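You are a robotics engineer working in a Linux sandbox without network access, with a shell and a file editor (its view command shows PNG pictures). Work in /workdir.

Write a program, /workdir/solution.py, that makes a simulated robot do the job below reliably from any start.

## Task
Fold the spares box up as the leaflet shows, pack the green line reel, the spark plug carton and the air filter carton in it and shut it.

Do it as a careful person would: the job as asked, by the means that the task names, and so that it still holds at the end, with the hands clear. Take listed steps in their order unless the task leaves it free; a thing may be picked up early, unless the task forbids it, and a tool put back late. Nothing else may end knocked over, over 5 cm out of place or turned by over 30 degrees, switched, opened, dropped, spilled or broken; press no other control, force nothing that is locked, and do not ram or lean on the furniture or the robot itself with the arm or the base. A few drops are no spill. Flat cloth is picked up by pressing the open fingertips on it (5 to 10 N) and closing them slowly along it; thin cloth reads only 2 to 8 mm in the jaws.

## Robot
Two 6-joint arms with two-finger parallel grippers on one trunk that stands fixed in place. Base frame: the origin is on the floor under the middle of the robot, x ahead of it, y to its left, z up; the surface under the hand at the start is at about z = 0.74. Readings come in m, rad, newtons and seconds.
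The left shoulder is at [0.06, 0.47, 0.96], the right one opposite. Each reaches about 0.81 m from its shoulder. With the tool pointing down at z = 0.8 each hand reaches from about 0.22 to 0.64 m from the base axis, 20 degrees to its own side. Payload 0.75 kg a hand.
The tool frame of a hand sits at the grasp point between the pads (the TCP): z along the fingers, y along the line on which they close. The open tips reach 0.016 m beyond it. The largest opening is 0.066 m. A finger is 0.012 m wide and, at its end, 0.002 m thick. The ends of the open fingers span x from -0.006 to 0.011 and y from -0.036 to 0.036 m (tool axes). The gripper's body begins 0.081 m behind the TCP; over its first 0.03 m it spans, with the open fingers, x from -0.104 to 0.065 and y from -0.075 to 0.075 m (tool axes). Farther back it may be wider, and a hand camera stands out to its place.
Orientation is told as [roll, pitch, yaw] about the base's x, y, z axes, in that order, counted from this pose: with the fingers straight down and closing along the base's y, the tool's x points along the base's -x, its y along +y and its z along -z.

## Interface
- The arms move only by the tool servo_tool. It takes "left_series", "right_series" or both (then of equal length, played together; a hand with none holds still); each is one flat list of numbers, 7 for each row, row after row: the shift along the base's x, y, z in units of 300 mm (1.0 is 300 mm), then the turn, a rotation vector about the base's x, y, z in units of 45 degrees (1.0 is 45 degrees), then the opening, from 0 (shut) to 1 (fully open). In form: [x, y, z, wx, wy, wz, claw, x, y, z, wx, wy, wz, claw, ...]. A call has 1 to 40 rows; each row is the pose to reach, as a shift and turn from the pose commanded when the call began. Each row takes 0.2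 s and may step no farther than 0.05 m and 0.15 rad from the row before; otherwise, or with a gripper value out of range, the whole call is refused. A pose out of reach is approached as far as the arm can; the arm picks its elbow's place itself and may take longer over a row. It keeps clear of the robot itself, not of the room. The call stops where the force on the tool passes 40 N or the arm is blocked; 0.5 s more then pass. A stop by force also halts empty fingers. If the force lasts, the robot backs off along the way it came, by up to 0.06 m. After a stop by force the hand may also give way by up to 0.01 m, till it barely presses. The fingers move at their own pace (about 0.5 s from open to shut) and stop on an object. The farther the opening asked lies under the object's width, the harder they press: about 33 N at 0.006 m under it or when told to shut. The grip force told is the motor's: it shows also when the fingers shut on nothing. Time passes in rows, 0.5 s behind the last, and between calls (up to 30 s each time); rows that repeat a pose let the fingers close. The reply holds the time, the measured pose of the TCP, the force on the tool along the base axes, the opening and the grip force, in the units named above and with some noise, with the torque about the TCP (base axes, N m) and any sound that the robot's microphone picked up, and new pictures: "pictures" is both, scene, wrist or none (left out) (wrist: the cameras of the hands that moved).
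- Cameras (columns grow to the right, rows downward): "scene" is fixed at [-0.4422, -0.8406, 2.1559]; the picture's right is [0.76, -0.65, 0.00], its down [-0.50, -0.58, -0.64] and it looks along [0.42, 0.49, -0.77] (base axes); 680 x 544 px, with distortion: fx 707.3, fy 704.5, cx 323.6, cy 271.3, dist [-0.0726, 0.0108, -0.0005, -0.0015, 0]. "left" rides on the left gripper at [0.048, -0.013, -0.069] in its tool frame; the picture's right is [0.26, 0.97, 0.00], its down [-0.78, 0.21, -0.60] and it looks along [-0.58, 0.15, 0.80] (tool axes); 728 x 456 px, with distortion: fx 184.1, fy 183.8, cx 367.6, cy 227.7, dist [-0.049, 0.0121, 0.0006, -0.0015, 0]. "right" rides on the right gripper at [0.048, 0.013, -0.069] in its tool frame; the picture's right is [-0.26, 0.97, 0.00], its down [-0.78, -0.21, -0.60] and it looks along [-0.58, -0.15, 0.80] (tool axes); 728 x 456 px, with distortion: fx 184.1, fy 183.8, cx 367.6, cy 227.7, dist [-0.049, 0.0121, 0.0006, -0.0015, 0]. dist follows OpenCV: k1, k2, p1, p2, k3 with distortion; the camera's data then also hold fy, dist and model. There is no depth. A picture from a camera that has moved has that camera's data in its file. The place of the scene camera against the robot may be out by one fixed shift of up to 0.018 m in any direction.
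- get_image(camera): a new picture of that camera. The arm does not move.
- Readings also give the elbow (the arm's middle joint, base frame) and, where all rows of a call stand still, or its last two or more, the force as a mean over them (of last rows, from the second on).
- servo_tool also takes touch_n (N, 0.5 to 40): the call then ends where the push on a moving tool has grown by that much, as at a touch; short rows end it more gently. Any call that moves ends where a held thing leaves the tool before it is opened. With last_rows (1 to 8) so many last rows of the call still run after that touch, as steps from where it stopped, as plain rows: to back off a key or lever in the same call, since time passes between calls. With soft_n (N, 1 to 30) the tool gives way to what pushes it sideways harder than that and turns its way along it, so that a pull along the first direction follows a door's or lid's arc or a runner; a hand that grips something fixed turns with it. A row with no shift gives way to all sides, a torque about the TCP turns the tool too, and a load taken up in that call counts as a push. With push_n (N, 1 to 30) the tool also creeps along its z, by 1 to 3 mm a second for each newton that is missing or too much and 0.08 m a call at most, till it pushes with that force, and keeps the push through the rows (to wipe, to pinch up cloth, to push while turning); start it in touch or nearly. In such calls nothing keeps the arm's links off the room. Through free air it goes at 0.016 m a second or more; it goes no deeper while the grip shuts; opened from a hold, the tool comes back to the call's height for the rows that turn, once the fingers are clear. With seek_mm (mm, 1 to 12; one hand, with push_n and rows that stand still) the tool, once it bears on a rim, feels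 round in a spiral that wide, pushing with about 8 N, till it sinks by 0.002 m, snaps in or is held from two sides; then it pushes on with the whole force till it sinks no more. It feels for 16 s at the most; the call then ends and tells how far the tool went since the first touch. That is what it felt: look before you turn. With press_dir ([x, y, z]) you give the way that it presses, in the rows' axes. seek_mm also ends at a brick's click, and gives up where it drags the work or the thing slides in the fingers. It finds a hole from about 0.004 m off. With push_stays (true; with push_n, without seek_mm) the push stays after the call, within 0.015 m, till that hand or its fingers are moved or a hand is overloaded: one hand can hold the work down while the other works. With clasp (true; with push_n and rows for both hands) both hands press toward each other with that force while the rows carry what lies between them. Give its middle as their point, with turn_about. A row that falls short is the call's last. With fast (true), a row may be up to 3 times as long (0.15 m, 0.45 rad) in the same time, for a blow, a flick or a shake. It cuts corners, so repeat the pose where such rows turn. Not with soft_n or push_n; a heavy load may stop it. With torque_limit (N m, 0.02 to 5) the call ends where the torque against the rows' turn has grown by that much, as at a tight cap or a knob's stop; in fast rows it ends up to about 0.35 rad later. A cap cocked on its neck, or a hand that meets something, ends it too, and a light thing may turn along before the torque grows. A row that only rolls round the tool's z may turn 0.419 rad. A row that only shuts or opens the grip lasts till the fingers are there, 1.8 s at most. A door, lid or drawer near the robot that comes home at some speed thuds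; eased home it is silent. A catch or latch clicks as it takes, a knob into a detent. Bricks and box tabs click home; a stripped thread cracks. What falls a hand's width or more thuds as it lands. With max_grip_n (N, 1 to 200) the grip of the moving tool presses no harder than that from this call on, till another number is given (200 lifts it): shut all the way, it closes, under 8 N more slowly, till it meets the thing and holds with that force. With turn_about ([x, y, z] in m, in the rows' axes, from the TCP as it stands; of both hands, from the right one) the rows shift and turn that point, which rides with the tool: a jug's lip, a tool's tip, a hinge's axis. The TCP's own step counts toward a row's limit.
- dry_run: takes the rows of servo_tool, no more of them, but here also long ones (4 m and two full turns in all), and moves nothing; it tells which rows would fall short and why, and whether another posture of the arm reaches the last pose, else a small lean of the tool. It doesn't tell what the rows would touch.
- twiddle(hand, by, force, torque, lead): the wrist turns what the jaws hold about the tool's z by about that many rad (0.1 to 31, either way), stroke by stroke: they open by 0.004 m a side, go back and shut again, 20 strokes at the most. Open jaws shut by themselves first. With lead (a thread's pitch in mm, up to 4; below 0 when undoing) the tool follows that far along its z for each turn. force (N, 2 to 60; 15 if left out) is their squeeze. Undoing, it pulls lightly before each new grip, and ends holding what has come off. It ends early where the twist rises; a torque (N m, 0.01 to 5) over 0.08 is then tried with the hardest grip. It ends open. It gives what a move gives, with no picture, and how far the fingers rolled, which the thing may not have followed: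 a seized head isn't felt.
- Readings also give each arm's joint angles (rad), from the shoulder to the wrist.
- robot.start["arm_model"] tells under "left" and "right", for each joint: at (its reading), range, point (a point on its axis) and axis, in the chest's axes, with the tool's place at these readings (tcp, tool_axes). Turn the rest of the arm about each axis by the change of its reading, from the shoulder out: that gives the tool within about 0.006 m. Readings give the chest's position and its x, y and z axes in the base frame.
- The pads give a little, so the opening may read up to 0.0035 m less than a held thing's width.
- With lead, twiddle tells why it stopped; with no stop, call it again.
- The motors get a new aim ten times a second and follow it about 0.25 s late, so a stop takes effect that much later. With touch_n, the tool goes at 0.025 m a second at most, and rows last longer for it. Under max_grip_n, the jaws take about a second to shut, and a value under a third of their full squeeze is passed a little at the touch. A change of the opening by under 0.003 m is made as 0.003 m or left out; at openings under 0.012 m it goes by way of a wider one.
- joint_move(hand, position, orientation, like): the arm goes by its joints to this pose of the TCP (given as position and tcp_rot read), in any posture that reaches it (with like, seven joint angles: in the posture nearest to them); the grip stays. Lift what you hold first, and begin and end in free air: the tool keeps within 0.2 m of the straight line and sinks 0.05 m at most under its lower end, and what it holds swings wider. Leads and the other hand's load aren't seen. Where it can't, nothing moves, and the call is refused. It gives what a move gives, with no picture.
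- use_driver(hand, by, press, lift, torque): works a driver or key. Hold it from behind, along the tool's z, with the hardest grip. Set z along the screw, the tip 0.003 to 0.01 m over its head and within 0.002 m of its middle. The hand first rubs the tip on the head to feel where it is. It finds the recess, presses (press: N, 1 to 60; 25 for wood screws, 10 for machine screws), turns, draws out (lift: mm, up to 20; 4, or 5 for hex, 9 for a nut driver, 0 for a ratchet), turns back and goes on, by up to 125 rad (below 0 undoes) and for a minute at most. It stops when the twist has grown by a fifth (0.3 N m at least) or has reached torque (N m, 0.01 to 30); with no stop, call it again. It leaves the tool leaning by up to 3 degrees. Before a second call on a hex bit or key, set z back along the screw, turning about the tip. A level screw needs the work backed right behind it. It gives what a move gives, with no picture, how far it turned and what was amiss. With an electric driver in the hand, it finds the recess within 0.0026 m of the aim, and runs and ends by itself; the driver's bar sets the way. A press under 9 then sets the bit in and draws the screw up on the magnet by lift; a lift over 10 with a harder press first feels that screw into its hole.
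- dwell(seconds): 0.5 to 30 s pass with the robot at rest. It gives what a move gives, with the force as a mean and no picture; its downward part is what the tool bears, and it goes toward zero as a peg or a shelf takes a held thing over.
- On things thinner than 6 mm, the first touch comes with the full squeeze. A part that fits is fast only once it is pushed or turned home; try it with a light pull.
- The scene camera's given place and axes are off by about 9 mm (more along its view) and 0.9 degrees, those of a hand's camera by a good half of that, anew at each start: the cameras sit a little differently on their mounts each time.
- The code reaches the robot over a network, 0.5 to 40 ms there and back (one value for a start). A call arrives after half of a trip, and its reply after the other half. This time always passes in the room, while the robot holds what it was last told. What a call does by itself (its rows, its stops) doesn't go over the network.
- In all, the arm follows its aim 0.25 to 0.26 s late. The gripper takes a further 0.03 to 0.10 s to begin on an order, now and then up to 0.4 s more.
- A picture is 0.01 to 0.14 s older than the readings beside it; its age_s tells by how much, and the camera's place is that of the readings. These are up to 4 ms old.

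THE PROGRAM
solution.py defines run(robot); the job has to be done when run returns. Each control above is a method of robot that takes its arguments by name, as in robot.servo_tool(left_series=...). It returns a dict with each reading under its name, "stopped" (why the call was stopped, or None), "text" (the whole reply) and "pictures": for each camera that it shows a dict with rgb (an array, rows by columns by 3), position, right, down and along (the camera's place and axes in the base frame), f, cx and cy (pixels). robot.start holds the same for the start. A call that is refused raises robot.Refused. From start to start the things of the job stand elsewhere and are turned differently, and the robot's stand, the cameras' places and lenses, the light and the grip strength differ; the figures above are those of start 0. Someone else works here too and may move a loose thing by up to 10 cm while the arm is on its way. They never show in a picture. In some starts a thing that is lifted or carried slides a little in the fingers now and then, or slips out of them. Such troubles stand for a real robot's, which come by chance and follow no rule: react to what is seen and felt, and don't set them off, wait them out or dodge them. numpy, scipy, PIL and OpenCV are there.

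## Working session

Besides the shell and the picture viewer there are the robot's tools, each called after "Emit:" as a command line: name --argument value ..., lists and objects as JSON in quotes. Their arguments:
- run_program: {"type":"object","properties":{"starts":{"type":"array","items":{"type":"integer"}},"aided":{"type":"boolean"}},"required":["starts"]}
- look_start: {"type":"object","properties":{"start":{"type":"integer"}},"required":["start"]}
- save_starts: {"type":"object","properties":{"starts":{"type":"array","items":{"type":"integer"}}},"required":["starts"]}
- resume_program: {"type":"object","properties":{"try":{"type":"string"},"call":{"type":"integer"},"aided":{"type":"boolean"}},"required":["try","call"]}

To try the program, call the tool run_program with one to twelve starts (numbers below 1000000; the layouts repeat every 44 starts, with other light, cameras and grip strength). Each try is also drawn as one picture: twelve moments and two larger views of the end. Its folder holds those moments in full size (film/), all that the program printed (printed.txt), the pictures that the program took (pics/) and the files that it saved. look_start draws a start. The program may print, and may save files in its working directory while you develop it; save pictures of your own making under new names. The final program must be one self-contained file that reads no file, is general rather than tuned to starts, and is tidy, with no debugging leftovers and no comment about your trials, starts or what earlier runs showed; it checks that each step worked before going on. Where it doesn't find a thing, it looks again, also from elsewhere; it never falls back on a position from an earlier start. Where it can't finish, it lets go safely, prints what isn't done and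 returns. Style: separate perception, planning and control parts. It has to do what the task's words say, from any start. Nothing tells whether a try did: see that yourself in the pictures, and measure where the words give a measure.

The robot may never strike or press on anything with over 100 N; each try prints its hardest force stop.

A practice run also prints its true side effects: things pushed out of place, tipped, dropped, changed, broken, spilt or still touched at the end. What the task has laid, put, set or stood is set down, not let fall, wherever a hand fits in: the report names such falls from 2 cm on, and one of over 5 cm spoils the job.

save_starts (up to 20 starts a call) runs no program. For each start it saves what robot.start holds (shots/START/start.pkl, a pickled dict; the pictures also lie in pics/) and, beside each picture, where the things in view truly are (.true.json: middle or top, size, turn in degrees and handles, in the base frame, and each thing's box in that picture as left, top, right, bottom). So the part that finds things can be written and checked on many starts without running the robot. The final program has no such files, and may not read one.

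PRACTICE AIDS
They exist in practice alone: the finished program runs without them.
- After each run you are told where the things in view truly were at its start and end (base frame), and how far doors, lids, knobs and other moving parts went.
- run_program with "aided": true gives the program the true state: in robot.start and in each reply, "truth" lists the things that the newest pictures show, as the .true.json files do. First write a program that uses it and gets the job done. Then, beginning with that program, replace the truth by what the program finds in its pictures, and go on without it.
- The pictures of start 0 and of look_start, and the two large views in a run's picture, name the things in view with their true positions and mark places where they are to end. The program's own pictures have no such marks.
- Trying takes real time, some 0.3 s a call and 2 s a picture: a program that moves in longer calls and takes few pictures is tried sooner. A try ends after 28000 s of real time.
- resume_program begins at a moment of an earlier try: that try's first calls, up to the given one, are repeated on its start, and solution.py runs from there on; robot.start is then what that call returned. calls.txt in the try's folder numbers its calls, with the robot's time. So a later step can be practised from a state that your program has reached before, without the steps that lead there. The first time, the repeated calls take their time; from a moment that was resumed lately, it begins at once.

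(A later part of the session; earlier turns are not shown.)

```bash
        rig.move({'left': rising + step.roll()}, step=7)
        rig.arms['left'].opening = 0
        rig.move({'left': step.pinch()}, turn=0.05)
        rig.set_fingers('left', 0, 2, max_grip_n=10)
        rig.belief.expect_angles({'front': 90, 'top': 60, 'inner': 119})
        rig.lift('right', 90)
        rig.arrive('right', step.on_ridge(85, width=50))
        rig.settle('right', step.on_ridge(57))
        clicks = rig.clicks
        for press in (10, 18, 26, 32, 38, 42):
            rig.move({'right': [step.on_ridge(47, press)] * 4}, step=6)
            if rig.clicks > clicks:
                break
        rig.move({'right': [step.on_ridge(47), step.on_ridge(90)]}, step=15)
        rig.rest('right')
        rig.set_fingers('left', 30, max_grip_n=200)
        rig.lift('left')

    def raise_back(self, step, tries):
        rig = self.rig
        if self.angles['lid'] < 18:
            rig.arrive('right', step.on_flap(self.angles, self.angles['lid'], 40, 70))
            angles = self.angles
            rig.settle('right', step.on_flap(angles, angles['lid'], 22))
            if not 0.8 < rig.set_fingers('right', 0) < 7:
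                raise Trouble('the flap is not between the fingers')
            rig.move({'right': step.lift_lid(angles)}, step=15)
            rig.dwell(2)
            rig.move({'right': step.lower_lid(angles)}, step=20)
            rig.belief.expect_angles({'back': 1, 'lid': 26})
        rig.move({'right': step.round_lid(self.angles)}, free=True)
        rig.move({'right': step.creep_under(self.angles)}, step=10)
        rig.move({'right': step.push_up(self.angles)}, step=8)
        rig.dwell(4)
        rig.move({'right': step.let_go()}, step=12)

    # Packing and shutting

    def pack(self, name):
        rig = self.rig
        for _ in range(3):
            rig.rest('left')
            if name not in self.spot_spares(rig.look(*HANDS)):
                self.seek(name)
            if is_packed(rig.belief.box, name, self.spares[name]):
                return
            if not self.carry(name, lambda carrier: [slot_frame(rig.belief.box, name)], 62):
                self.park(name, rig.belief.place[1] + 0.15)
        raise Trouble(f'the {name} is not in the box')

    def shut(self, tries):
        rig, step = self.rig, Shut()
        rig.look(*HANDS, outcomes=step.outcomes())
        if step.done(self.angles):
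            return
        rig.arrive('left', step.guide(110, 70, 45, 40))
        rig.settle('left', step.guide(82, 40, 52, 16))
        rig.move({'left': [step.guide(72.5, 40, 52, 16)]}, step=4)
        rig.arrive('right', step.approach(self.angles, 70)._replace(width=40))
        rig.settle('right', step.approach(self.angles, 8))
        rig.move({'right': step.swing(self.angles)}, step=5)
        rig.move({'left': [step.guide(72.5, 40, 30, 17)]}, turn=0.05)
        for lid, press in ((72, 3), (82, 8)):
            rig.move({'right': [step.pressing(lid, press)] * 2}, step=5)
        rig.move({'left': [step.guide(82, 46, 40, 17), step.guide(95, 60, 40, 17)]}, step=6)
        rig.move({'right': [step.pressing(91, 12)] * 2}, step=5)
        rig.move({'left': [step.guide(80, 75, 30), step.on_top(70)]})
        rig.move({'left': [step.on_top(48, 12)] * 3}, step=5)
        rig.move({'right': [step.pressing(91, 0), raised(step.pressing(91, 0), 60)]}, step=15)
        rig.move({'left': [step.on_top(48), step.on_top(100)]}, step=10)
        rig.rest(*HANDS)
        rig.dwell(5)
        self.check(step)


def run(robot):
    job = Job(robot)
    job.carry_out(job.tasks())
E
python3 - <<'E'
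s=open('/workdir/p/2_perception.py').read()
s=s.replace('''def track_box(''','''def see_spare(belief, view, name, table):
    """Like find_spare, for a spare that lies on the table or on the floor of the box."""
    sighting = find_spare(view, belief.camera_pose(view), name, table)
    if sighting and np.all(np.abs((inverse(belief.box) @ sighting[0])[:2, 3]) < (0.08, 0.07)):
        return find_spare(view, belief.camera_pose(view), name, table, TABLE + CARD * MM)
    return sighting


def nearest_alike(name, place, earlier):
    """Of the frames that describe a spare equally well, the one turned most like an earlier one."""
    turn = rotvec(place[:3, :3] @ earlier[:3, :3].T)[2]
    turn = 0 if name == REEL else (turn + np.pi / 2) % np.pi - np.pi / 2
    return frame(rot(UP * turn) @ earlier[:3, :3], place[:3, 3])


def track_box(''')
open('/workdir/p/2_perception.py','w').write(s)
E
python3 -c "exec(open('plib.py').read()); print('ok')"
```

```text
ok
```

```bash
cd /workdir; ls; wc -l p/*.py
```

```text
__pycache__
lib.py
mk.sh
p
pics
plib.py
rect.py
runs
shots
solution.py
src
start0
summ.py
t1.py
t10.py
t11.py
t12.py
t13.py
t14.py
t15.py
t16.py
t17.py
t18.py
t19.py
t2.py
t20.py
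t3.py
t4.py
t5.py
t6.py
t7.py
t8.py
t9.py
tools.py
tri.py
v
x
  274 p/1_models.py
  454 p/2_perception.py
  484 p/3_planning.py
  199 p/4_control.py
  356 p/5_job.py
 1767 total
```

```bash
cd /workdir; cat p/1_models.py
```

```text
"""Folds the spares box, packs the three spares in it and shuts it.

The box frame has u across the box, v towards its front wall and z up. Figures that describe the box are in
mm and degrees, frames and everything in the robot's base frame in m and rad.
"""
from collections import namedtuple

import cv2
import numpy as np
from scipy.optimize import least_squares
from scipy.spatial.transform import Rotation

# ======================================================================================================
# Models: geometry, the blank, the spares and the arms
# ======================================================================================================

MM = 1e-3
UP = np.array([0., 0., 1.])
TABLE = 0.74
HANDS = ('left', 'right')
OWN_SIDE = {'left': 1, 'right': -1}
OTHER = {'left': 'right', 'right': 'left'}


class Trouble(Exception):
    """A step did not go as planned."""


def vec(*values):
    return np.array(values, float)


def unit(v):
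    return v / np.linalg.norm(v)


def sin(degrees):
    return np.sin(np.radians(degrees))


def cos(degrees):
    return np.cos(np.radians(degrees))


def rot(rotation_vector):
    return cv2.Rodrigues(np.asarray(rotation_vector, float))[0]


def rotvec(matrix):
    return Rotation.from_matrix(matrix).as_rotvec()


def frame(rotation=np.eye(3), origin=(0, 0, 0)):
    out = np.eye(4)
    out[:3, :3], out[:3, 3] = rotation, origin
    return out


def level_frame(x, y, yaw, z):
    return frame(rot(UP * yaw), (x, y, z))


def apply(transform, points):
    return np.asarray(points, float) @ transform[:3, :3].T + transform[:3, 3]


def inverse(transform):
    return frame(transform[:3, :3].T, -transform[:3, :3].T @ transform[:3, 3])


def turn_about(point, rotation_vector):
    rotation = rot(rotation_vector)
    return frame(rotation, point - rotation @ point)


def between(a, b, share):
    turn = rotvec(b[:3, :3] @ a[:3, :3].T)
    return frame(rot(turn * share) @ a[:3, :3], a[:3, 3] + (b[:3, 3] - a[:3, 3]) * share)


def gap(a, b):
    """Distance and angle between two frames."""
    return np.linalg.norm(b[:3, 3] - a[:3, 3]), np.linalg.norm(rotvec(b[:3, :3] @ a[:3, :3].T))


def placed(places, points):
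    """Where level points come to lie at each of many places (x, y, yaw): places by points by 2."""
    c, s = np.cos(places[:, 2:]), np.sin(places[:, 2:])
    u, v = points[:, 0], points[:, 1]
    return np.stack([places[:, :1] + c * u - s * v, places[:, 1:2] + s * u + c * v], -1)


def grid(*axes):
    return np.stack(np.meshgrid(*axes, indexing='ij'), -1).reshape(-1, len(axes))


CARD = 2.7
FACE = CARD / 2
Panel = namedtuple('Panel', 'parent crease away outline')


def blank_panels():
    """The flat blank; each panel hangs on its parent by a crease through a point, and extends away from it."""
    def whole(half):
        return half + [(-u, v) for u, v in reversed(half)]

    panels = {
        'base': Panel(None, None, None, whole([(81.5, -71.6), (81.5, 71.6)])),
        'front': Panel('base', (0, 71.6), (0, 1), whole([(83, 71.6), (83, 115.5), (79, 115.5), (79, 116.5)])),
        'top': Panel('front', (0, 116.5), (0, 1), whole([(79, 116.5), (79, 123.5)])),
        'inner': Panel('top', (0, 123.5), (0, 1), whole(
            [(79, 123.5), (76.5, 165), (62, 165), (60.5, 168), (30.5, 168), (29, 165)])),
        'back': Panel('base', (0, -71.6), (0, -1), whole([(83, -116.5), (83, -71.6)])),
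        'lid': Panel('back', (0, -116.5), (0, -1), whole([(79, -249.5), (79, -243), (77, -243), (77, -116.5)])),
        'flap': Panel('lid', (0, -249.5), (0, -1), whole([(61.5, -286.3), (73, -249.5)])),
    }
    for word, s in (('far', 1), ('near', -1)):
        for name, parent, crease, away, outline in (
                ('side', 'base', (81.5, 0), (1, 0), [(81.5, -68.3), (127, -68.3), (127, 68.3), (81.5, 68.3)]),
                ('front ear', word + ' side', (0, 68.3), (0, 1),
                 [(85, 68.3), (126, 68.3), (126, 106), (116, 126.3), (85, 126.3)]),
                ('back ear', word + ' side', (0, -68.3), (0, -1),
                 [(85, -120.3), (116, -120.3), (126, -100), (126, -68.3), (85, -68.3)]),
                ('wing', 'lid', (77, 0), (1, 0),
                 [(77, -243), (115, -228), (115, -162), (107.5, -147), (98.5, -135), (88, -126), (77, -122)])):
            panels[f'{word} {name}'] = Panel(parent, (s * crease[0], crease[1]), (s * away[0], away[1]),
                                             [(s * u, v) for u, v in outline][::s])
    return panels


PANELS = blank_panels()
CREASES = list(PANELS)[1:]


def panel_frames(angles):
    """For each panel, the frame that takes its flat coordinates into the box frame at these crease angles."""
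    frames = {'base': np.eye(4)}
    for name in CREASES:
        parent, crease, away, _ = PANELS[name]
        axis = vec(away[1], -away[0], 0) * np.radians(angles.get(name, 0))
        frames[name] = frames[parent] @ turn_about(vec(*crease, 0) * MM, axis)
    return frames


def panel_point(name, angles, u, v, height=0):
    return apply(panel_frames(angles)[name], vec(u, v, height) * MM) / MM


def hangs_on(name, creases):
    return name is not None and (name in creases or hangs_on(PANELS[name].parent, creases))


def outline_samples(spacing=4.):
    """Points along every panel's outline (flat), the outline's direction there and the panel's index."""
    points, along, owner = [], [], []
    for index, panel in enumerate(PANELS.values()):
        corners = np.array(panel.outline, float)
        for a, b in zip(corners, np.roll(corners, -1, 0)):
            count = int(np.linalg.norm(b - a) / spacing)
            points += [[*(a + (b - a) * (k + .5) / count), 0] for k in range(count)]
            along += [[*unit(b - a), 0]] * count
            owner += [index] * count
    return np.array(points) * MM, np.array(along), np.array(owner)


OUTLINE, OUTLINE_ALONG, OUTLINE_OWNER = outline_samples()


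def folded(angles, points=OUTLINE, owner=OUTLINE_OWNER):
    """Flat points of the given panels, in the box frame at these crease angles."""
    frames = np.array(list(panel_frames(angles).values()))[owner]
    return np.einsum('nij,nj->ni', frames[:, :3, :3], points) + frames[:, :3, 3]


REEL, PLUG, FILTER = 'green line reel', 'spark plug carton', 'air filter carton'
SIZES = {REEL: (48, 48, 18), PLUG: (66, 19, 19), FILTER: (50, 38, 17)}


def spare_corners(name):
    """Corners of a spare's hull, about the middle of its underside."""
    length, width, height = np.array(SIZES[name]) * MM
    if name == REEL:
        rim = np.c_[cos(np.arange(0, 360, 15)), sin(np.arange(0, 360, 15))] * length / 2
    else:
        rim = grid((-length / 2, length / 2), (-width / 2, width / 2))
    return np.array([(*point, z) for z in (0, height) for point in rim])


TOOL_DOWN = np.diag([-1., 1., -1.])
TIP = vec(4.2, 0, 16) * MM
WRIST = vec(0, 0, -207) * MM
FULL_OPENING = 66


class Kinematics:
    """One arm's six turning joints, from the model that the robot tells."""

    USED = [0, 1, 3, 4, 5, 6]
    STIFFNESS = vec(90, 330, 230, 50, 120, 10)

    def __init__(self, start, hand):
        model = start['arm_model'][hand]
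        chest = frame(np.array(start['chest axes'], float).T, start['chest position'])
        self.home = np.array(model['at'], float)[self.USED]
        self.limits = np.array(model['range'], float)[self.USED]
        self.points = apply(chest, np.array(model['point'], float)[self.USED])
        self.axes = np.array([chest[:3, :3] @ unit(np.array(model['axis'][i], float)) for i in self.USED])
        u, _, vt = np.linalg.svd(np.array(model['tool_axes'], float).T)
        self.tool = chest @ frame(u @ vt, model['tcp'])
        self.roll_sense = np.sign(self.axes[5] @ self.tool[:3, 2])
        self.shoulder = vec(*self.points[0, :2], self.points[1, 2])

    def chain(self, q):
        """The tool's pose, and each joint's point and axis."""
        place, points, axes = np.eye(4), [], []
        for point, axis, change in zip(self.points, self.axes, q - self.home):
            points.append(apply(place, point))
            axes.append(place[:3, :3] @ axis)
            place = place @ turn_about(point, axis * change)
        return place @ self.tool, np.array(points), np.array(axes)

    def forward(self, q):
        return self.chain(q)[0]

    def jacobian(self, q, point=(0, 0, 0)):
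        pose, points, axes = self.chain(q)
        return pose, np.r_[np.cross(axes, apply(pose, point) - points).T, axes.T]

    def solve(self, target, q):
        """Joint angles near q for the pose, and the distance by which they miss it."""
        for _ in range(40):
            pose, jacobian = self.jacobian(q)
            error = np.r_[target[:3, 3] - pose[:3, 3], rotvec(target[:3, :3] @ pose[:3, :3].T)]
            if np.abs(error).max() < 1e-5:
                break
            step = np.linalg.solve(jacobian.T @ jacobian + 1e-5 * np.eye(6), jacobian.T @ error)
            q = np.clip(q + step / max(1., np.abs(step).max() / 0.4), *self.limits.T)
        return q, np.linalg.norm(error[:3]) + 0.1 * np.linalg.norm(error[3:])

    def posture(self, target, q):
        """Like solve, for a pose that may be turned far about the fingers' axis."""
        across = target[:3, :3].T @ self.forward(q)[:3, :3]
        roll = np.arctan2(across[1, 0] - across[0, 1], across[0, 0] + across[1, 1]) - self.roll_sense * q[5]
        q = self.solve(target @ frame(rot(UP * roll)), np.r_[q[:5], 0])[0]
        q[5] = (q[5] - self.roll_sense * roll + np.pi) % (2 * np.pi) - np.pi
        return self.solve(target, np.clip(q, *self.limits.T))

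    def wind_up(self, q, force):
        """How far the soft joints must be aimed beyond q for the fingertips to push with this force."""
        return self.jacobian(q, TIP)[1][:3].T @ force / self.STIFFNESS


FINGER_SPHERES = 10


def hand_spheres(pose, width):
    """The hand's bulk as rows of x, y, z and radius, the fingers first."""
    spheres = [(x, s * (width / 2 + y), z, r) for x, y, z, r in
               ((4, 1, 13, 3), (4, 4, 0, 7), (2, 8, -20, 12), (0, 13, -42, 17), (0, 14, -65, 18)) for s in (1, -1)]
    spheres += [(x, s * y, -95, r) for x, y, r in ((0, 60, 20), (15, 32, 18), (-15, 32, 18)) for s in (1, -1)]
    spheres += [(18, 0, -95, 18), (-18, 0, -95, 18), (55, 0, -78, 18), (-45, 0, -125, 15), (-80, 0, -122, 30),
                (0, 0, -130, 32), (0, 0, -170, 30), (0, 0, -207, 32)]
    spheres = np.array(spheres) * MM
    return np.c_[apply(pose, spheres[:, :3]), spheres[:, 3]]


def arm_spheres(kinematics, q, width):
    pose, points, _ = kinematics.chain(q)
    forearm = points[4] + np.linspace(0.12, 1, 7)[:, None] * (points[2] - points[4])
    return np.r_[hand_spheres(pose, width), np.c_[forearm, np.full(7, 0.028)]]


def clearance(a, b):
    return (np.linalg.norm(a[:, None, :3] - b[:, :3], axis=2) - a[:, None, 3] - b[:, 3]).min()
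```

```bash
cd /workdir; cat p/2_perception.py
```

```text
# ======================================================================================================
# Perception: the hands' cameras, the box, the table and the spares
# ======================================================================================================

class View:
    """One picture of a hand's camera, undistorted, with the arm's joint readings and with colour cues."""

    def __init__(self, picture, camera, q):
        self.camera, self.q = camera, q
        self.K = np.array([[picture['f'], 0, picture['cx']], [0, picture['fy'], picture['cy']], [0, 0, 1.]])
        rgb = cv2.undistort(np.ascontiguousarray(picture['rgb']), self.K, np.array(picture['dist'], float))
        self.size = rgb.shape[:2]
        self.colour = cv2.GaussianBlur(rgb.astype(np.float32), (0, 0), 0.7)
        logs = np.log(self.colour + 4)
        self.light = self.colour.max(-1)
        self.red, self.blue = logs[..., 0] - logs[..., 1], logs[..., 2] - logs[..., 1]
        if camera.table_tint is None:
            greenish = (np.abs(self.red + 0.25) < 0.18) & (np.abs(self.blue + 0.15) < 0.25) & (self.light > 60)
            camera.table_tint = [np.median(cue[greenish]) for cue in (self.red, self.blue, self.light)]
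        red, blue, light = camera.table_tint
        self.table = ((self.red < 0.55 * red) & (self.red > red - 0.22) & (np.abs(self.blue - blue) < 0.17)
                      & (self.light > 0.35 * light))
        self.card = (self.red > 0.3 * red) & (self.red < red + 0.7) & (self.blue < blue + 0.1) & (self.light > 45)
        self.evidence = self.card.astype(np.float32) - self.table

    def pose(self, joint_error):
        return self.camera.kinematics.forward(self.q + joint_error) @ self.camera.mount

    def project(self, points):
        return points[..., :2] / np.maximum(points[..., 2:], 1e-3) * self.K[[0, 1], [0, 1]] + self.K[:2, 2]

    def on_level(self, pose, pixels, height):
        """Where the pixels' rays meet a level plane; rays that never do land far away."""
        xy = (np.asarray(pixels, float) - self.K[:2, 2]) / self.K[[0, 1], [0, 1]]
        rays = np.concatenate([xy, np.ones_like(xy[..., :1])], -1) @ pose[:3, :3].T
        return pose[:2, 3] + rays[..., :2] * (height - pose[2, 3]) / np.minimum(rays[..., 2:], -1e-3)

    def inside(self, pixels, margin=0):
        return np.all((pixels >= margin) & (pixels < vec(*self.size[::-1]) - 1 - margin), -1)


def sample(image, pixels):
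    """The image at a two-dimensional array of pixels; 0 outside."""
    pixels = np.clip(pixels, -9, 9999).astype(np.float32)
    return cv2.remap(image.astype(np.float32, copy=False), pixels[..., 0], pixels[..., 1], cv2.INTER_LINEAR)


def normals(pixels, ahead):
    tangent = ahead - pixels
    return tangent[:, ::-1] * (1, -1) / (np.linalg.norm(tangent, axis=1, keepdims=True) + 1e-9)


def find_borders(pixels, normal, reach, inside, outside, cue):
    """Along each normal, the offset of the nearest step from one mask to another, placed where the cue has
    fallen half way; and whether there is one."""
    steps = np.arange(-reach - 3, reach + 3.1, 0.5)
    inside, outside, cue = (sample(image, pixels[:, None] + normal[:, None] * steps[:, None])
                            for image in (inside, outside, cue))
    middle = (cue[:, :-13] + cue[:, 13:]) / 2
    before, after = cue[:, 6:-7] - middle, cue[:, 7:-6] - middle
    good = (inside[:, :-13] > 0.5) & (outside[:, 13:] > 0.5) & (before >= 0) & (after < 0)
    offset = steps[6:-7] + 0.5 * before / np.maximum(before - after, 1e-3)
    best = np.arange(len(good)), np.argmin(np.where(good, np.abs(offset), 1e3), 1)
    return offset[best], good[best]


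def robust_step(residual, jacobian, scale, state, trust=1.):
    """One reweighted Gauss-Newton step and its covariance, for a state in units of its prior spread."""
    weight = np.full(len(residual), trust / scale ** 2)
    for _ in range(6):
        normal = (jacobian.T * weight) @ jacobian + np.eye(len(state))
        step = np.linalg.solve(normal, (jacobian.T * weight) @ residual - state)
        weight = trust / scale ** 2 / (1 + ((residual - jacobian @ step) / (0.6 * scale)) ** 2) ** 1.5
    return step, np.linalg.inv(normal)


class Camera:
    """A hand's camera: how it sits on the tool and in what colour it shows the table."""

    # The fingers as the camera sees them (tool x, outward from the pad, tool z), the one on its side first.
    FINGERS = np.array([[(15.4, 8.7, -10), (9.5, 0, 15.4), (-0.9, -0.1, 15.4), (-7.2, 1.4, -10)],
                        [(14.9, 8.3, -10), (9.3, -0.6, 15.4), (-0.9, -0.5, 15.4), (-8.2, 0.7, -10)]])

    def __init__(self, hand, kinematics, picture, tool):
        self.hand, self.kinematics, self.table_tint = hand, kinematics, None
        u, _, vt = np.linalg.svd(np.array([picture['right'], picture['down'], picture['along']], float).T)
        self.mount = self.told_mount = inverse(tool) @ frame(u @ vt, picture['position'])

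    def finger_outlines(self):
        points, along, side = [], [], np.sign(self.told_mount[1, 3])
        spacings = np.linspace(0, .9, 10), np.linspace(.2, .8, 6), np.linspace(.1, 1, 10)
        for sign, outline in zip((side, -side), self.FINGERS):
            corners = (outline + (0, FULL_OPENING / 2, 0)) * (1, sign, 1) * MM
            for a, b, shares in zip(corners, corners[1:], spacings):
                points += [a + (b - a) * share for share in shares]
                along += [unit(b - a)] * len(shares)
        return np.array(points), np.array(along)

    def calibrate(self, views):
        """Corrects the mount by where the fully open fingers show; they are what is dark in all the views."""
        points, along = self.finger_outlines()
        light = np.max([view.light for view in views], 0)
        dark, bright = light < 85, light > 1.5 * cv2.erode(light, np.ones((11, 11))) + 20

        def mount(x):
            return frame(self.told_mount[:3, :3] @ rot(x[3:] * 0.01), self.told_mount[:3, 3] + x[:3] * 4 * MM)

        def seen(x, points):
            return views[0].project(apply(inverse(mount(x)), points))

        def fit(x):
            for reach in (24, 16, 10, 6, 3, 2, 2):
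                pixels = seen(x, points)
                normal = normals(pixels, seen(x, points + along * 1e-4))
                middle = np.repeat(pixels.reshape(2, -1, 2).mean(1), len(pixels) // 2, 0)
                normal *= np.sign(np.sum((pixels - middle) * normal, 1, keepdims=True))
                offset, found = find_borders(pixels, normal, reach, dark, bright, -light)
                jacobian = np.stack([np.sum((seen(x + d, points) - pixels) * normal, 1) / 1e-3
                                     for d in np.eye(6) * 1e-3], 1)
                step, _ = robust_step(offset[found], jacobian[found], max(0.7, reach / 3), x)
                x = x + step
            return np.mean(found & (np.abs(offset - jacobian @ step) < 0.7)), x

        share, x = max((fit(x) for x in np.r_[np.zeros((1, 6)), np.eye(3, 6) * 1.5, np.eye(3, 6) * -1.5]),
                       key=lambda result: result[0])
        self.mount = mount(x)
        return share


def fill(mask, view, polygon):
    """Draws a polygon given in the camera's frame, as far as it lies before the lens."""
    near, kept = 0.012, []
    for a, b in zip(polygon, np.roll(polygon, -1, 0)):
        if a[2] >= near:
            kept.append(a)
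        if (a[2] >= near) != (b[2] >= near):
            kept.append(a + (b - a) * (near - a[2]) / (b[2] - a[2]))
    if len(kept) > 2:
        cv2.fillPoly(mask, [np.round(view.project(np.array(kept)) * 8).astype(np.int32)], 1, shift=3)


def card_mask(view, box_in_camera, angles):
    mask = np.zeros(view.size, np.uint8)
    for name, place in panel_frames(angles).items():
        outline = np.array(PANELS[name].outline, float)
        for height in (-FACE, FACE):
            fill(mask, view, apply(box_in_camera @ place, np.c_[outline, np.full(len(outline), height)] * MM))
    return mask


def silhouette(view, box_in_camera, angles):
    """The flat points on the card's outer contour, their panels, pixels and outward normals in the picture."""
    def seen(shift):
        return view.project(apply(box_in_camera, folded(angles, OUTLINE + shift)))

    pixels = seen(0)
    normal = normals(pixels, seen(OUTLINE_ALONG * 1e-4))
    normal *= np.sign(np.sum((seen(np.cross(OUTLINE_ALONG, UP) * MM) - pixels) * normal, 1, keepdims=True))
    rise = seen(UP * FACE * MM) - pixels
    face = np.sign(np.sum(rise * normal, 1, keepdims=True))
    points, pixels = OUTLINE + face * UP * FACE * MM, pixels + face * rise
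    beyond = sample(card_mask(view, box_in_camera, angles), pixels[:, None] + normal[:, None] * vec(2.5, 4)[:, None])
    keep = view.inside(pixels, 5) & (apply(box_in_camera, folded(angles))[:, 2] > 0.02) & (beyond.max(1) < 0.3)
    return points[keep], OUTLINE_OWNER[keep], pixels[keep], normal[keep]


class Belief:
    """A Kalman filter over the box's place, its crease angles and the errors of the arms' joint readings.

    A reading's error has a lasting part, and play that is new at each look."""

    PLACE, ANGLES = np.arange(3), np.arange(3, 17)
    OFFSET = {'left': np.arange(17, 23), 'right': np.arange(23, 29)}
    PLAY = {'left': np.arange(29, 35), 'right': np.arange(35, 41)}
    OFFSET_SPREAD = vec(15, 12, 12, 35, 35, 35) * 1e-3
    PLAY_SPREAD = vec(3, 3, 4, 8, 8, 8) * 1e-3

    def __init__(self):
        self.mean = np.zeros(41)
        self.cov = np.diag(np.r_[0.02, 0.02, 0.1, np.full(14, 0.7), np.tile(self.OFFSET_SPREAD, 2),
                                 np.tile(self.PLAY_SPREAD, 2)] ** 2)

    def copy(self):
        other = Belief()
        other.mean, other.cov = self.mean.copy(), self.cov.copy()
        return other

    @property
    def place(self):
        return self.mean[self.PLACE]

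    @property
    def box(self):
        return level_frame(*self.place, TABLE + FACE * MM)

    @property
    def angles(self):
        return dict(zip(CREASES, self.mean[self.ANGLES]))

    def joint_error(self, hand):
        return self.mean[self.OFFSET[hand]] + self.mean[self.PLAY[hand]]

    def camera_pose(self, view):
        return view.pose(self.joint_error(view.camera.hand))

    def box_in_camera(self, view):
        return inverse(self.camera_pose(view)) @ self.box

    def reset(self, index, mean, spread):
        self.mean[index] = mean
        self.cov[index], self.cov[:, index] = 0, 0
        self.cov[index, index] = np.square(spread)

    def expect_place(self, place):
        self.reset(self.PLACE, place, (0.015, 0.015, 0.08))

    def expect_angles(self, angles, spread=4.):
        for name, angle in angles.items():
            self.reset(self.ANGLES[CREASES.index(name)], angle, spread)

    def unsettle(self):
        """A hand has touched the box, which may have shifted and flexed."""
        self.expect_place(self.place)
        self.cov[self.ANGLES, self.ANGLES] += np.where(self.mean[self.ANGLES] > 8, 2., 0.5) ** 2

    def fit(self, view, unknown=()):
        """Takes in the contour of the card against the table, leaving out what hangs on unknown creases.
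        Returns how many contour points agree."""
        hand = view.camera.hand
        self.reset(self.PLAY[hand], 0, self.PLAY_SPREAD)
        prior, root = self.mean, np.linalg.cholesky(self.cov)
        left_out = np.array([hangs_on(name, unknown) for name in PANELS])
        cue, x = view.colour[..., 0] - view.colour[..., 1], np.zeros(len(prior))
        for reach in (32, 24, 16, 10, 6, 4, 3, 2):
            points, owner, pixels, normal = silhouette(view, self.box_in_camera(view), self.angles)
            if len(points) < 10:
                self.mean = prior
                return 0
            offset, found = find_borders(pixels, normal, reach, view.card, view.table, cue)
            found &= ~left_out[owner]
            jacobian = self.contour_jacobian(view, points[found], owner[found], normal[found]) @ root
            step, spread = robust_step(offset[found], jacobian, max(1., reach / 3), x, trust=0.3)
            x = x + step
            self.mean = prior + root @ x
        self.cov = root @ spread @ root.T + np.diag(np.diag(self.cov)) * 1e-6
        return int(np.sum(np.abs(offset[found] - jacobian @ step) < 1))

    def contour_jacobian(self, view, points, owner, normal):
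        def outward(belief):
            pixels = view.project(apply(belief.box_in_camera(view), folded(belief.angles, points, owner)))
            return np.sum(pixels * normal, 1)

        hand, start = view.camera.hand, outward(self)
        jacobian = np.zeros((len(points), len(self.mean)))
        for index in np.r_[self.PLACE, self.ANGLES, self.OFFSET[hand]]:
            other = self.copy()
            other.mean[index] += 1e-5
            jacobian[:, index] = (outward(other) - start) / 1e-5
        jacobian[:, self.PLAY[hand]] = jacobian[:, self.OFFSET[hand]]
        return jacobian

    def contradiction(self, view):
        """The share of the card's expected area in which the picture plainly shows the table."""
        mask = cv2.erode(card_mask(view, self.box_in_camera(view), self.angles), np.ones((7, 7))) > 0
        return view.table[mask].sum() / (np.abs(view.evidence[mask]).sum() + 500)


def search_box(belief, views, places):
    """Of the places (x, y, yaw), a few distinct ones at which the card and the table around it are seen best."""
    angles = belief.angles
    centres = np.array([[*np.mean(panel.outline, 0), 0] for panel in PANELS.values()]) * MM
    on_card = folded(angles, (0.75 * OUTLINE + 0.25 * centres[OUTLINE_OWNER]))[::6]
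    rim = folded(angles)
    rim, outward = rim[::4], np.cross(OUTLINE_ALONG, UP)[::4]
    around = rim + outward * 12 * MM
    around = around[np.linalg.norm(around[:, None, :2] - rim[:, :2], axis=2).min(1) > 11 * MM] * (1, 1, 0)
    flat = cv2.convexHull((rim[:, :2] / MM).astype(np.float32))
    around = around[[cv2.pointPolygonTest(flat, tuple(point[:2] / MM), True) < 0 for point in around]]
    points, weights = np.r_[on_card, around], np.r_[np.ones(len(on_card)), np.full(len(around), -2.)]
    scores = np.zeros(len(places))
    for view in views:
        to_camera = inverse(belief.camera_pose(view))
        evidence = cv2.GaussianBlur(view.evidence, (0, 0), 2)
        for part in np.array_split(np.arange(len(places)), len(places) // 4000 + 1):
            heights = np.broadcast_to(points[:, 2:] + TABLE, (len(part), len(points), 1))
            world = np.concatenate([placed(places[part], points), heights], -1)
            scores[part] += sample(evidence, view.project(apply(to_camera, world))) @ weights
    best = []
    for _ in range(6):
        best.append(places[np.argmax(scores)])
        apart = places - best[-1]
        scores[(np.hypot(apart[:, 0], apart[:, 1]) < 0.04) & (np.cos(apart[:, 2]) > cos(20))] = -np.inf
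    return best


def locate_box(belief, views, places):
    """The belief with the box where its contour fits best, and the number of contour points that agree."""
    results = []
    for place in search_box(belief, views, places):
        trial = belief.copy()
        trial.expect_place(place)
        results.append((trial, sum(trial.fit(view) for view in views)))
    return max(results, key=lambda result: result[1])


def cut_edge_strength(view):
    """Contrast within the card: high on its cut edges, and not a number where there is no card."""
    light = np.log(view.light + 15)
    slope = np.hypot(*(cv2.Sobel(light, cv2.CV_32F, k, 1 - k) / 8 for k in (0, 1)))
    robot = cv2.morphologyEx((view.evidence == 0).astype(np.uint8), cv2.MORPH_OPEN, np.ones((7, 7)))
    return np.where(cv2.dilate(robot, np.ones((7, 7))) > 0, np.nan, cv2.GaussianBlur(np.minimum(slope, 0.12), (0, 0), 1))


def choose_angles(belief, views, options, table):
    """Of several sets of crease angles, the one that explains the pictures best."""
    moving = np.array([hangs_on(name, options[0]) for name in PANELS])[OUTLINE_OWNER]
    scores = np.zeros(len(options))
    for view in views:
        box, strength = belief.box_in_camera(view), cut_edge_strength(view)
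        pixels = np.stack(np.meshgrid(*(np.arange(n) for n in view.size[::-1])), -1)
        over_table = table.rim_distance(view.on_level(belief.camera_pose(view), pixels, TABLE)) > 0.01
        evidence = view.evidence * (over_table | view.table)
        pixel_area = (np.linalg.norm(apply(box, folded(belief.angles)[moving].mean(0))) / view.K[0, 0] / MM) ** 2
        for k, option in enumerate(options):
            angles = {**belief.angles, **option}
            edges = view.project(apply(box, folded(angles)[moving]))
            edges = sample(strength, edges[None, view.inside(edges)])[0] if view.inside(edges).any() else []
            scores[k] += evidence[card_mask(view, box, angles) > 0].sum() * pixel_area
            scores[k] += EDGE_WORTH * np.nansum(np.subtract(edges, 0.03))
    return options[np.argmax(scores)]


EDGE_WORTH = 150


class TableMap:
    """Where the table is, and where other things stand on it."""

    CELL, CORNER, SHAPE = 0.004, vec(0.1, -0.66), (170, 300)

    def __init__(self, belief, views):
        cells = self.CORNER + grid(*(np.arange(n) for n in self.SHAPE)).reshape(*self.SHAPE, 2) * self.CELL
        points = np.dstack([cells, np.full(self.SHAPE, TABLE)])
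        green = np.zeros(self.SHAPE, bool)
        for view in views:
            green |= sample(view.table, view.project(apply(inverse(belief.camera_pose(view)), points))) > 0.9
        free = cv2.morphologyEx(green.astype(np.uint8), cv2.MORPH_OPEN, np.ones((3, 3)))
        self.draw(free, apply(belief.box, folded(belief.angles)), 3)
        _, labels, stats, _ = cv2.connectedComponentsWithStats(free)
        self.free = (labels == 1 + np.argmax(stats[1:, cv2.CC_STAT_AREA])).astype(np.uint8)
        self.top = cv2.fillConvexPoly(np.zeros_like(free), cv2.convexHull(cv2.findNonZero(self.free)), 1)
        self.to_rim = self.signed_distance(self.top)
        self.update_obstacles()

    def draw(self, image, points, margin):
        hull = cv2.convexHull(np.round((points[:, :2] - self.CORNER) / self.CELL).astype(np.int32)[:, ::-1].copy())
        cv2.fillConvexPoly(image, hull, 1)
        cv2.polylines(image, [hull], True, 1, 2 * margin)

    def signed_distance(self, mask):
        inside, outside = (cv2.distanceTransform(m.astype(np.uint8), cv2.DIST_L2, 5) for m in (mask > 0, mask == 0))
        return np.minimum(inside - outside, 99) * self.CELL

    def update_obstacles(self):
        taken = cv2.morphologyEx(self.top - self.free * self.top, cv2.MORPH_OPEN, np.ones((5, 5)))
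        self.to_obstacle = self.signed_distance(taken == 0)

    def discount(self, spares):
        """The spares are kept track of by themselves, so they are no obstacles of the map."""
        for name, place in spares.items():
            self.draw(self.free, apply(place, spare_corners(name)), 7)
        self.update_obstacles()

    def look_up(self, distances, points):
        cell = np.clip(np.round((points[..., :2] - self.CORNER) / self.CELL), 0, vec(*self.SHAPE) - 1).astype(int)
        return distances[cell[..., 0], cell[..., 1]]

    def rim_distance(self, points):
        return self.look_up(self.to_rim, points)

    def obstacle_distance(self, points):
        return self.look_up(self.to_obstacle, points)


def spare_blobs(view, name):
    """The pixels of each patch in the spare's colour, with the print and glare that belong to it."""
    red, blue = view.red - view.camera.table_tint[0], view.blue - view.camera.table_tint[1]
    pale = (view.light > 110) & (red > 0.06) & (blue > np.minimum(0.07, -0.04 - view.camera.table_tint[1]))
    surely, likely = {REEL: ((red < -0.2) & (blue < -0.2), (red < -0.12) & (blue < -0.12)),
                      PLUG: ((blue > 0.33) & (red < 0.1), (blue > 0.22) & (red < 0.2) | pale & (red < 0.3)),
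                      FILTER: ((red > 0.55) & (blue > -0.1), (red > 0.4) & (blue > -0.12) | pale & (blue < 0.25))}[name]
    mask = cv2.morphologyEx(((surely | likely) & (view.light > 45)).astype(np.uint8), cv2.MORPH_OPEN, np.ones((3, 3)))
    labels = cv2.connectedComponents(cv2.dilate(mask, np.ones((3, 3))))[1] * mask
    seeds = np.bincount(labels[surely], minlength=1)
    return [np.argwhere(labels == label)[:, ::-1] for label in np.flatnonzero(seeds >= 12) if label]


def find_spare(view, pose, name, table, floor=TABLE):
    """The spare's frame and how badly its shape fits (m), or None. Pose is the camera's."""
    corners, to_camera = spare_corners(name), inverse(pose)
    directions = np.c_[cos(np.arange(0, 360, 15)), sin(np.arange(0, 360, 15))]
    results = []
    for pixels in spare_blobs(view, name):
        middle = view.on_level(pose, pixels.mean(0), floor + 0.012)
        if len(pixels) < 60 or table.rim_distance(middle) < 0 or not view.inside(pixels, 2).all():
            continue
        extent = (pixels @ directions.T).max(0) + 0.5
        scale = apply(to_camera, vec(*middle, floor))[2] / view.K[0, 0]

        def misfit(x):
            seen = view.project(apply(to_camera @ level_frame(*x, floor), corners))
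            return ((seen @ directions.T).max(0) - extent) * scale

        fits = [least_squares(misfit, (*middle, yaw), loss='soft_l1', f_scale=MM, x_scale=(MM, MM, 0.03))
                for yaw in (np.arange(4) * np.pi / 4 if name != REEL else [0])]
        best = min(fits, key=lambda fit: fit.cost)
        results.append((level_frame(*best.x, floor), float(np.sqrt(np.mean(best.fun ** 2)))))
    return min(results, key=lambda result: result[1], default=None)


def see_spare(belief, view, name, table):
    """Like find_spare, for a spare that lies on the table or on the floor of the box."""
    sighting = find_spare(view, belief.camera_pose(view), name, table)
    if sighting and np.all(np.abs((inverse(belief.box) @ sighting[0])[:2, 3]) < (0.08, 0.07)):
        return find_spare(view, belief.camera_pose(view), name, table, TABLE + CARD * MM)
    return sighting


def nearest_alike(name, place, earlier):
    """Of the frames that describe a spare equally well, the one turned most like an earlier one."""
    turn = rotvec(place[:3, :3] @ earlier[:3, :3].T)[2]
    turn = 0 if name == REEL else (turn + np.pi / 2) % np.pi - np.pi / 2
    return frame(rot(UP * turn) @ earlier[:3, :3], place[:3, 3])


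def track_box(belief, views, table, outcomes=()):
    """The belief after new pictures. Outcomes are the sets of angles that some creases may have taken meanwhile."""
    for lost in (False, True):
        trial = belief.copy()
        if lost:
            around = grid(*[np.arange(-0.12, 0.121, 0.012)] * 2, np.radians(np.arange(-42, 43, 6)))
            trial = locate_box(trial, views, trial.place + around)[0]
        if outcomes:
            probe = trial.copy()
            for view in views:
                probe.fit(view, unknown=outcomes[0])
            trial.expect_place(probe.place)
            trial.expect_angles(choose_angles(probe, views, outcomes, table))
        support = sum(trial.fit(view) for view in views)
        if support >= 25 and max(trial.contradiction(view) for view in views) < 0.04:
            return trial
    raise Trouble('the box does not look as expected')
```

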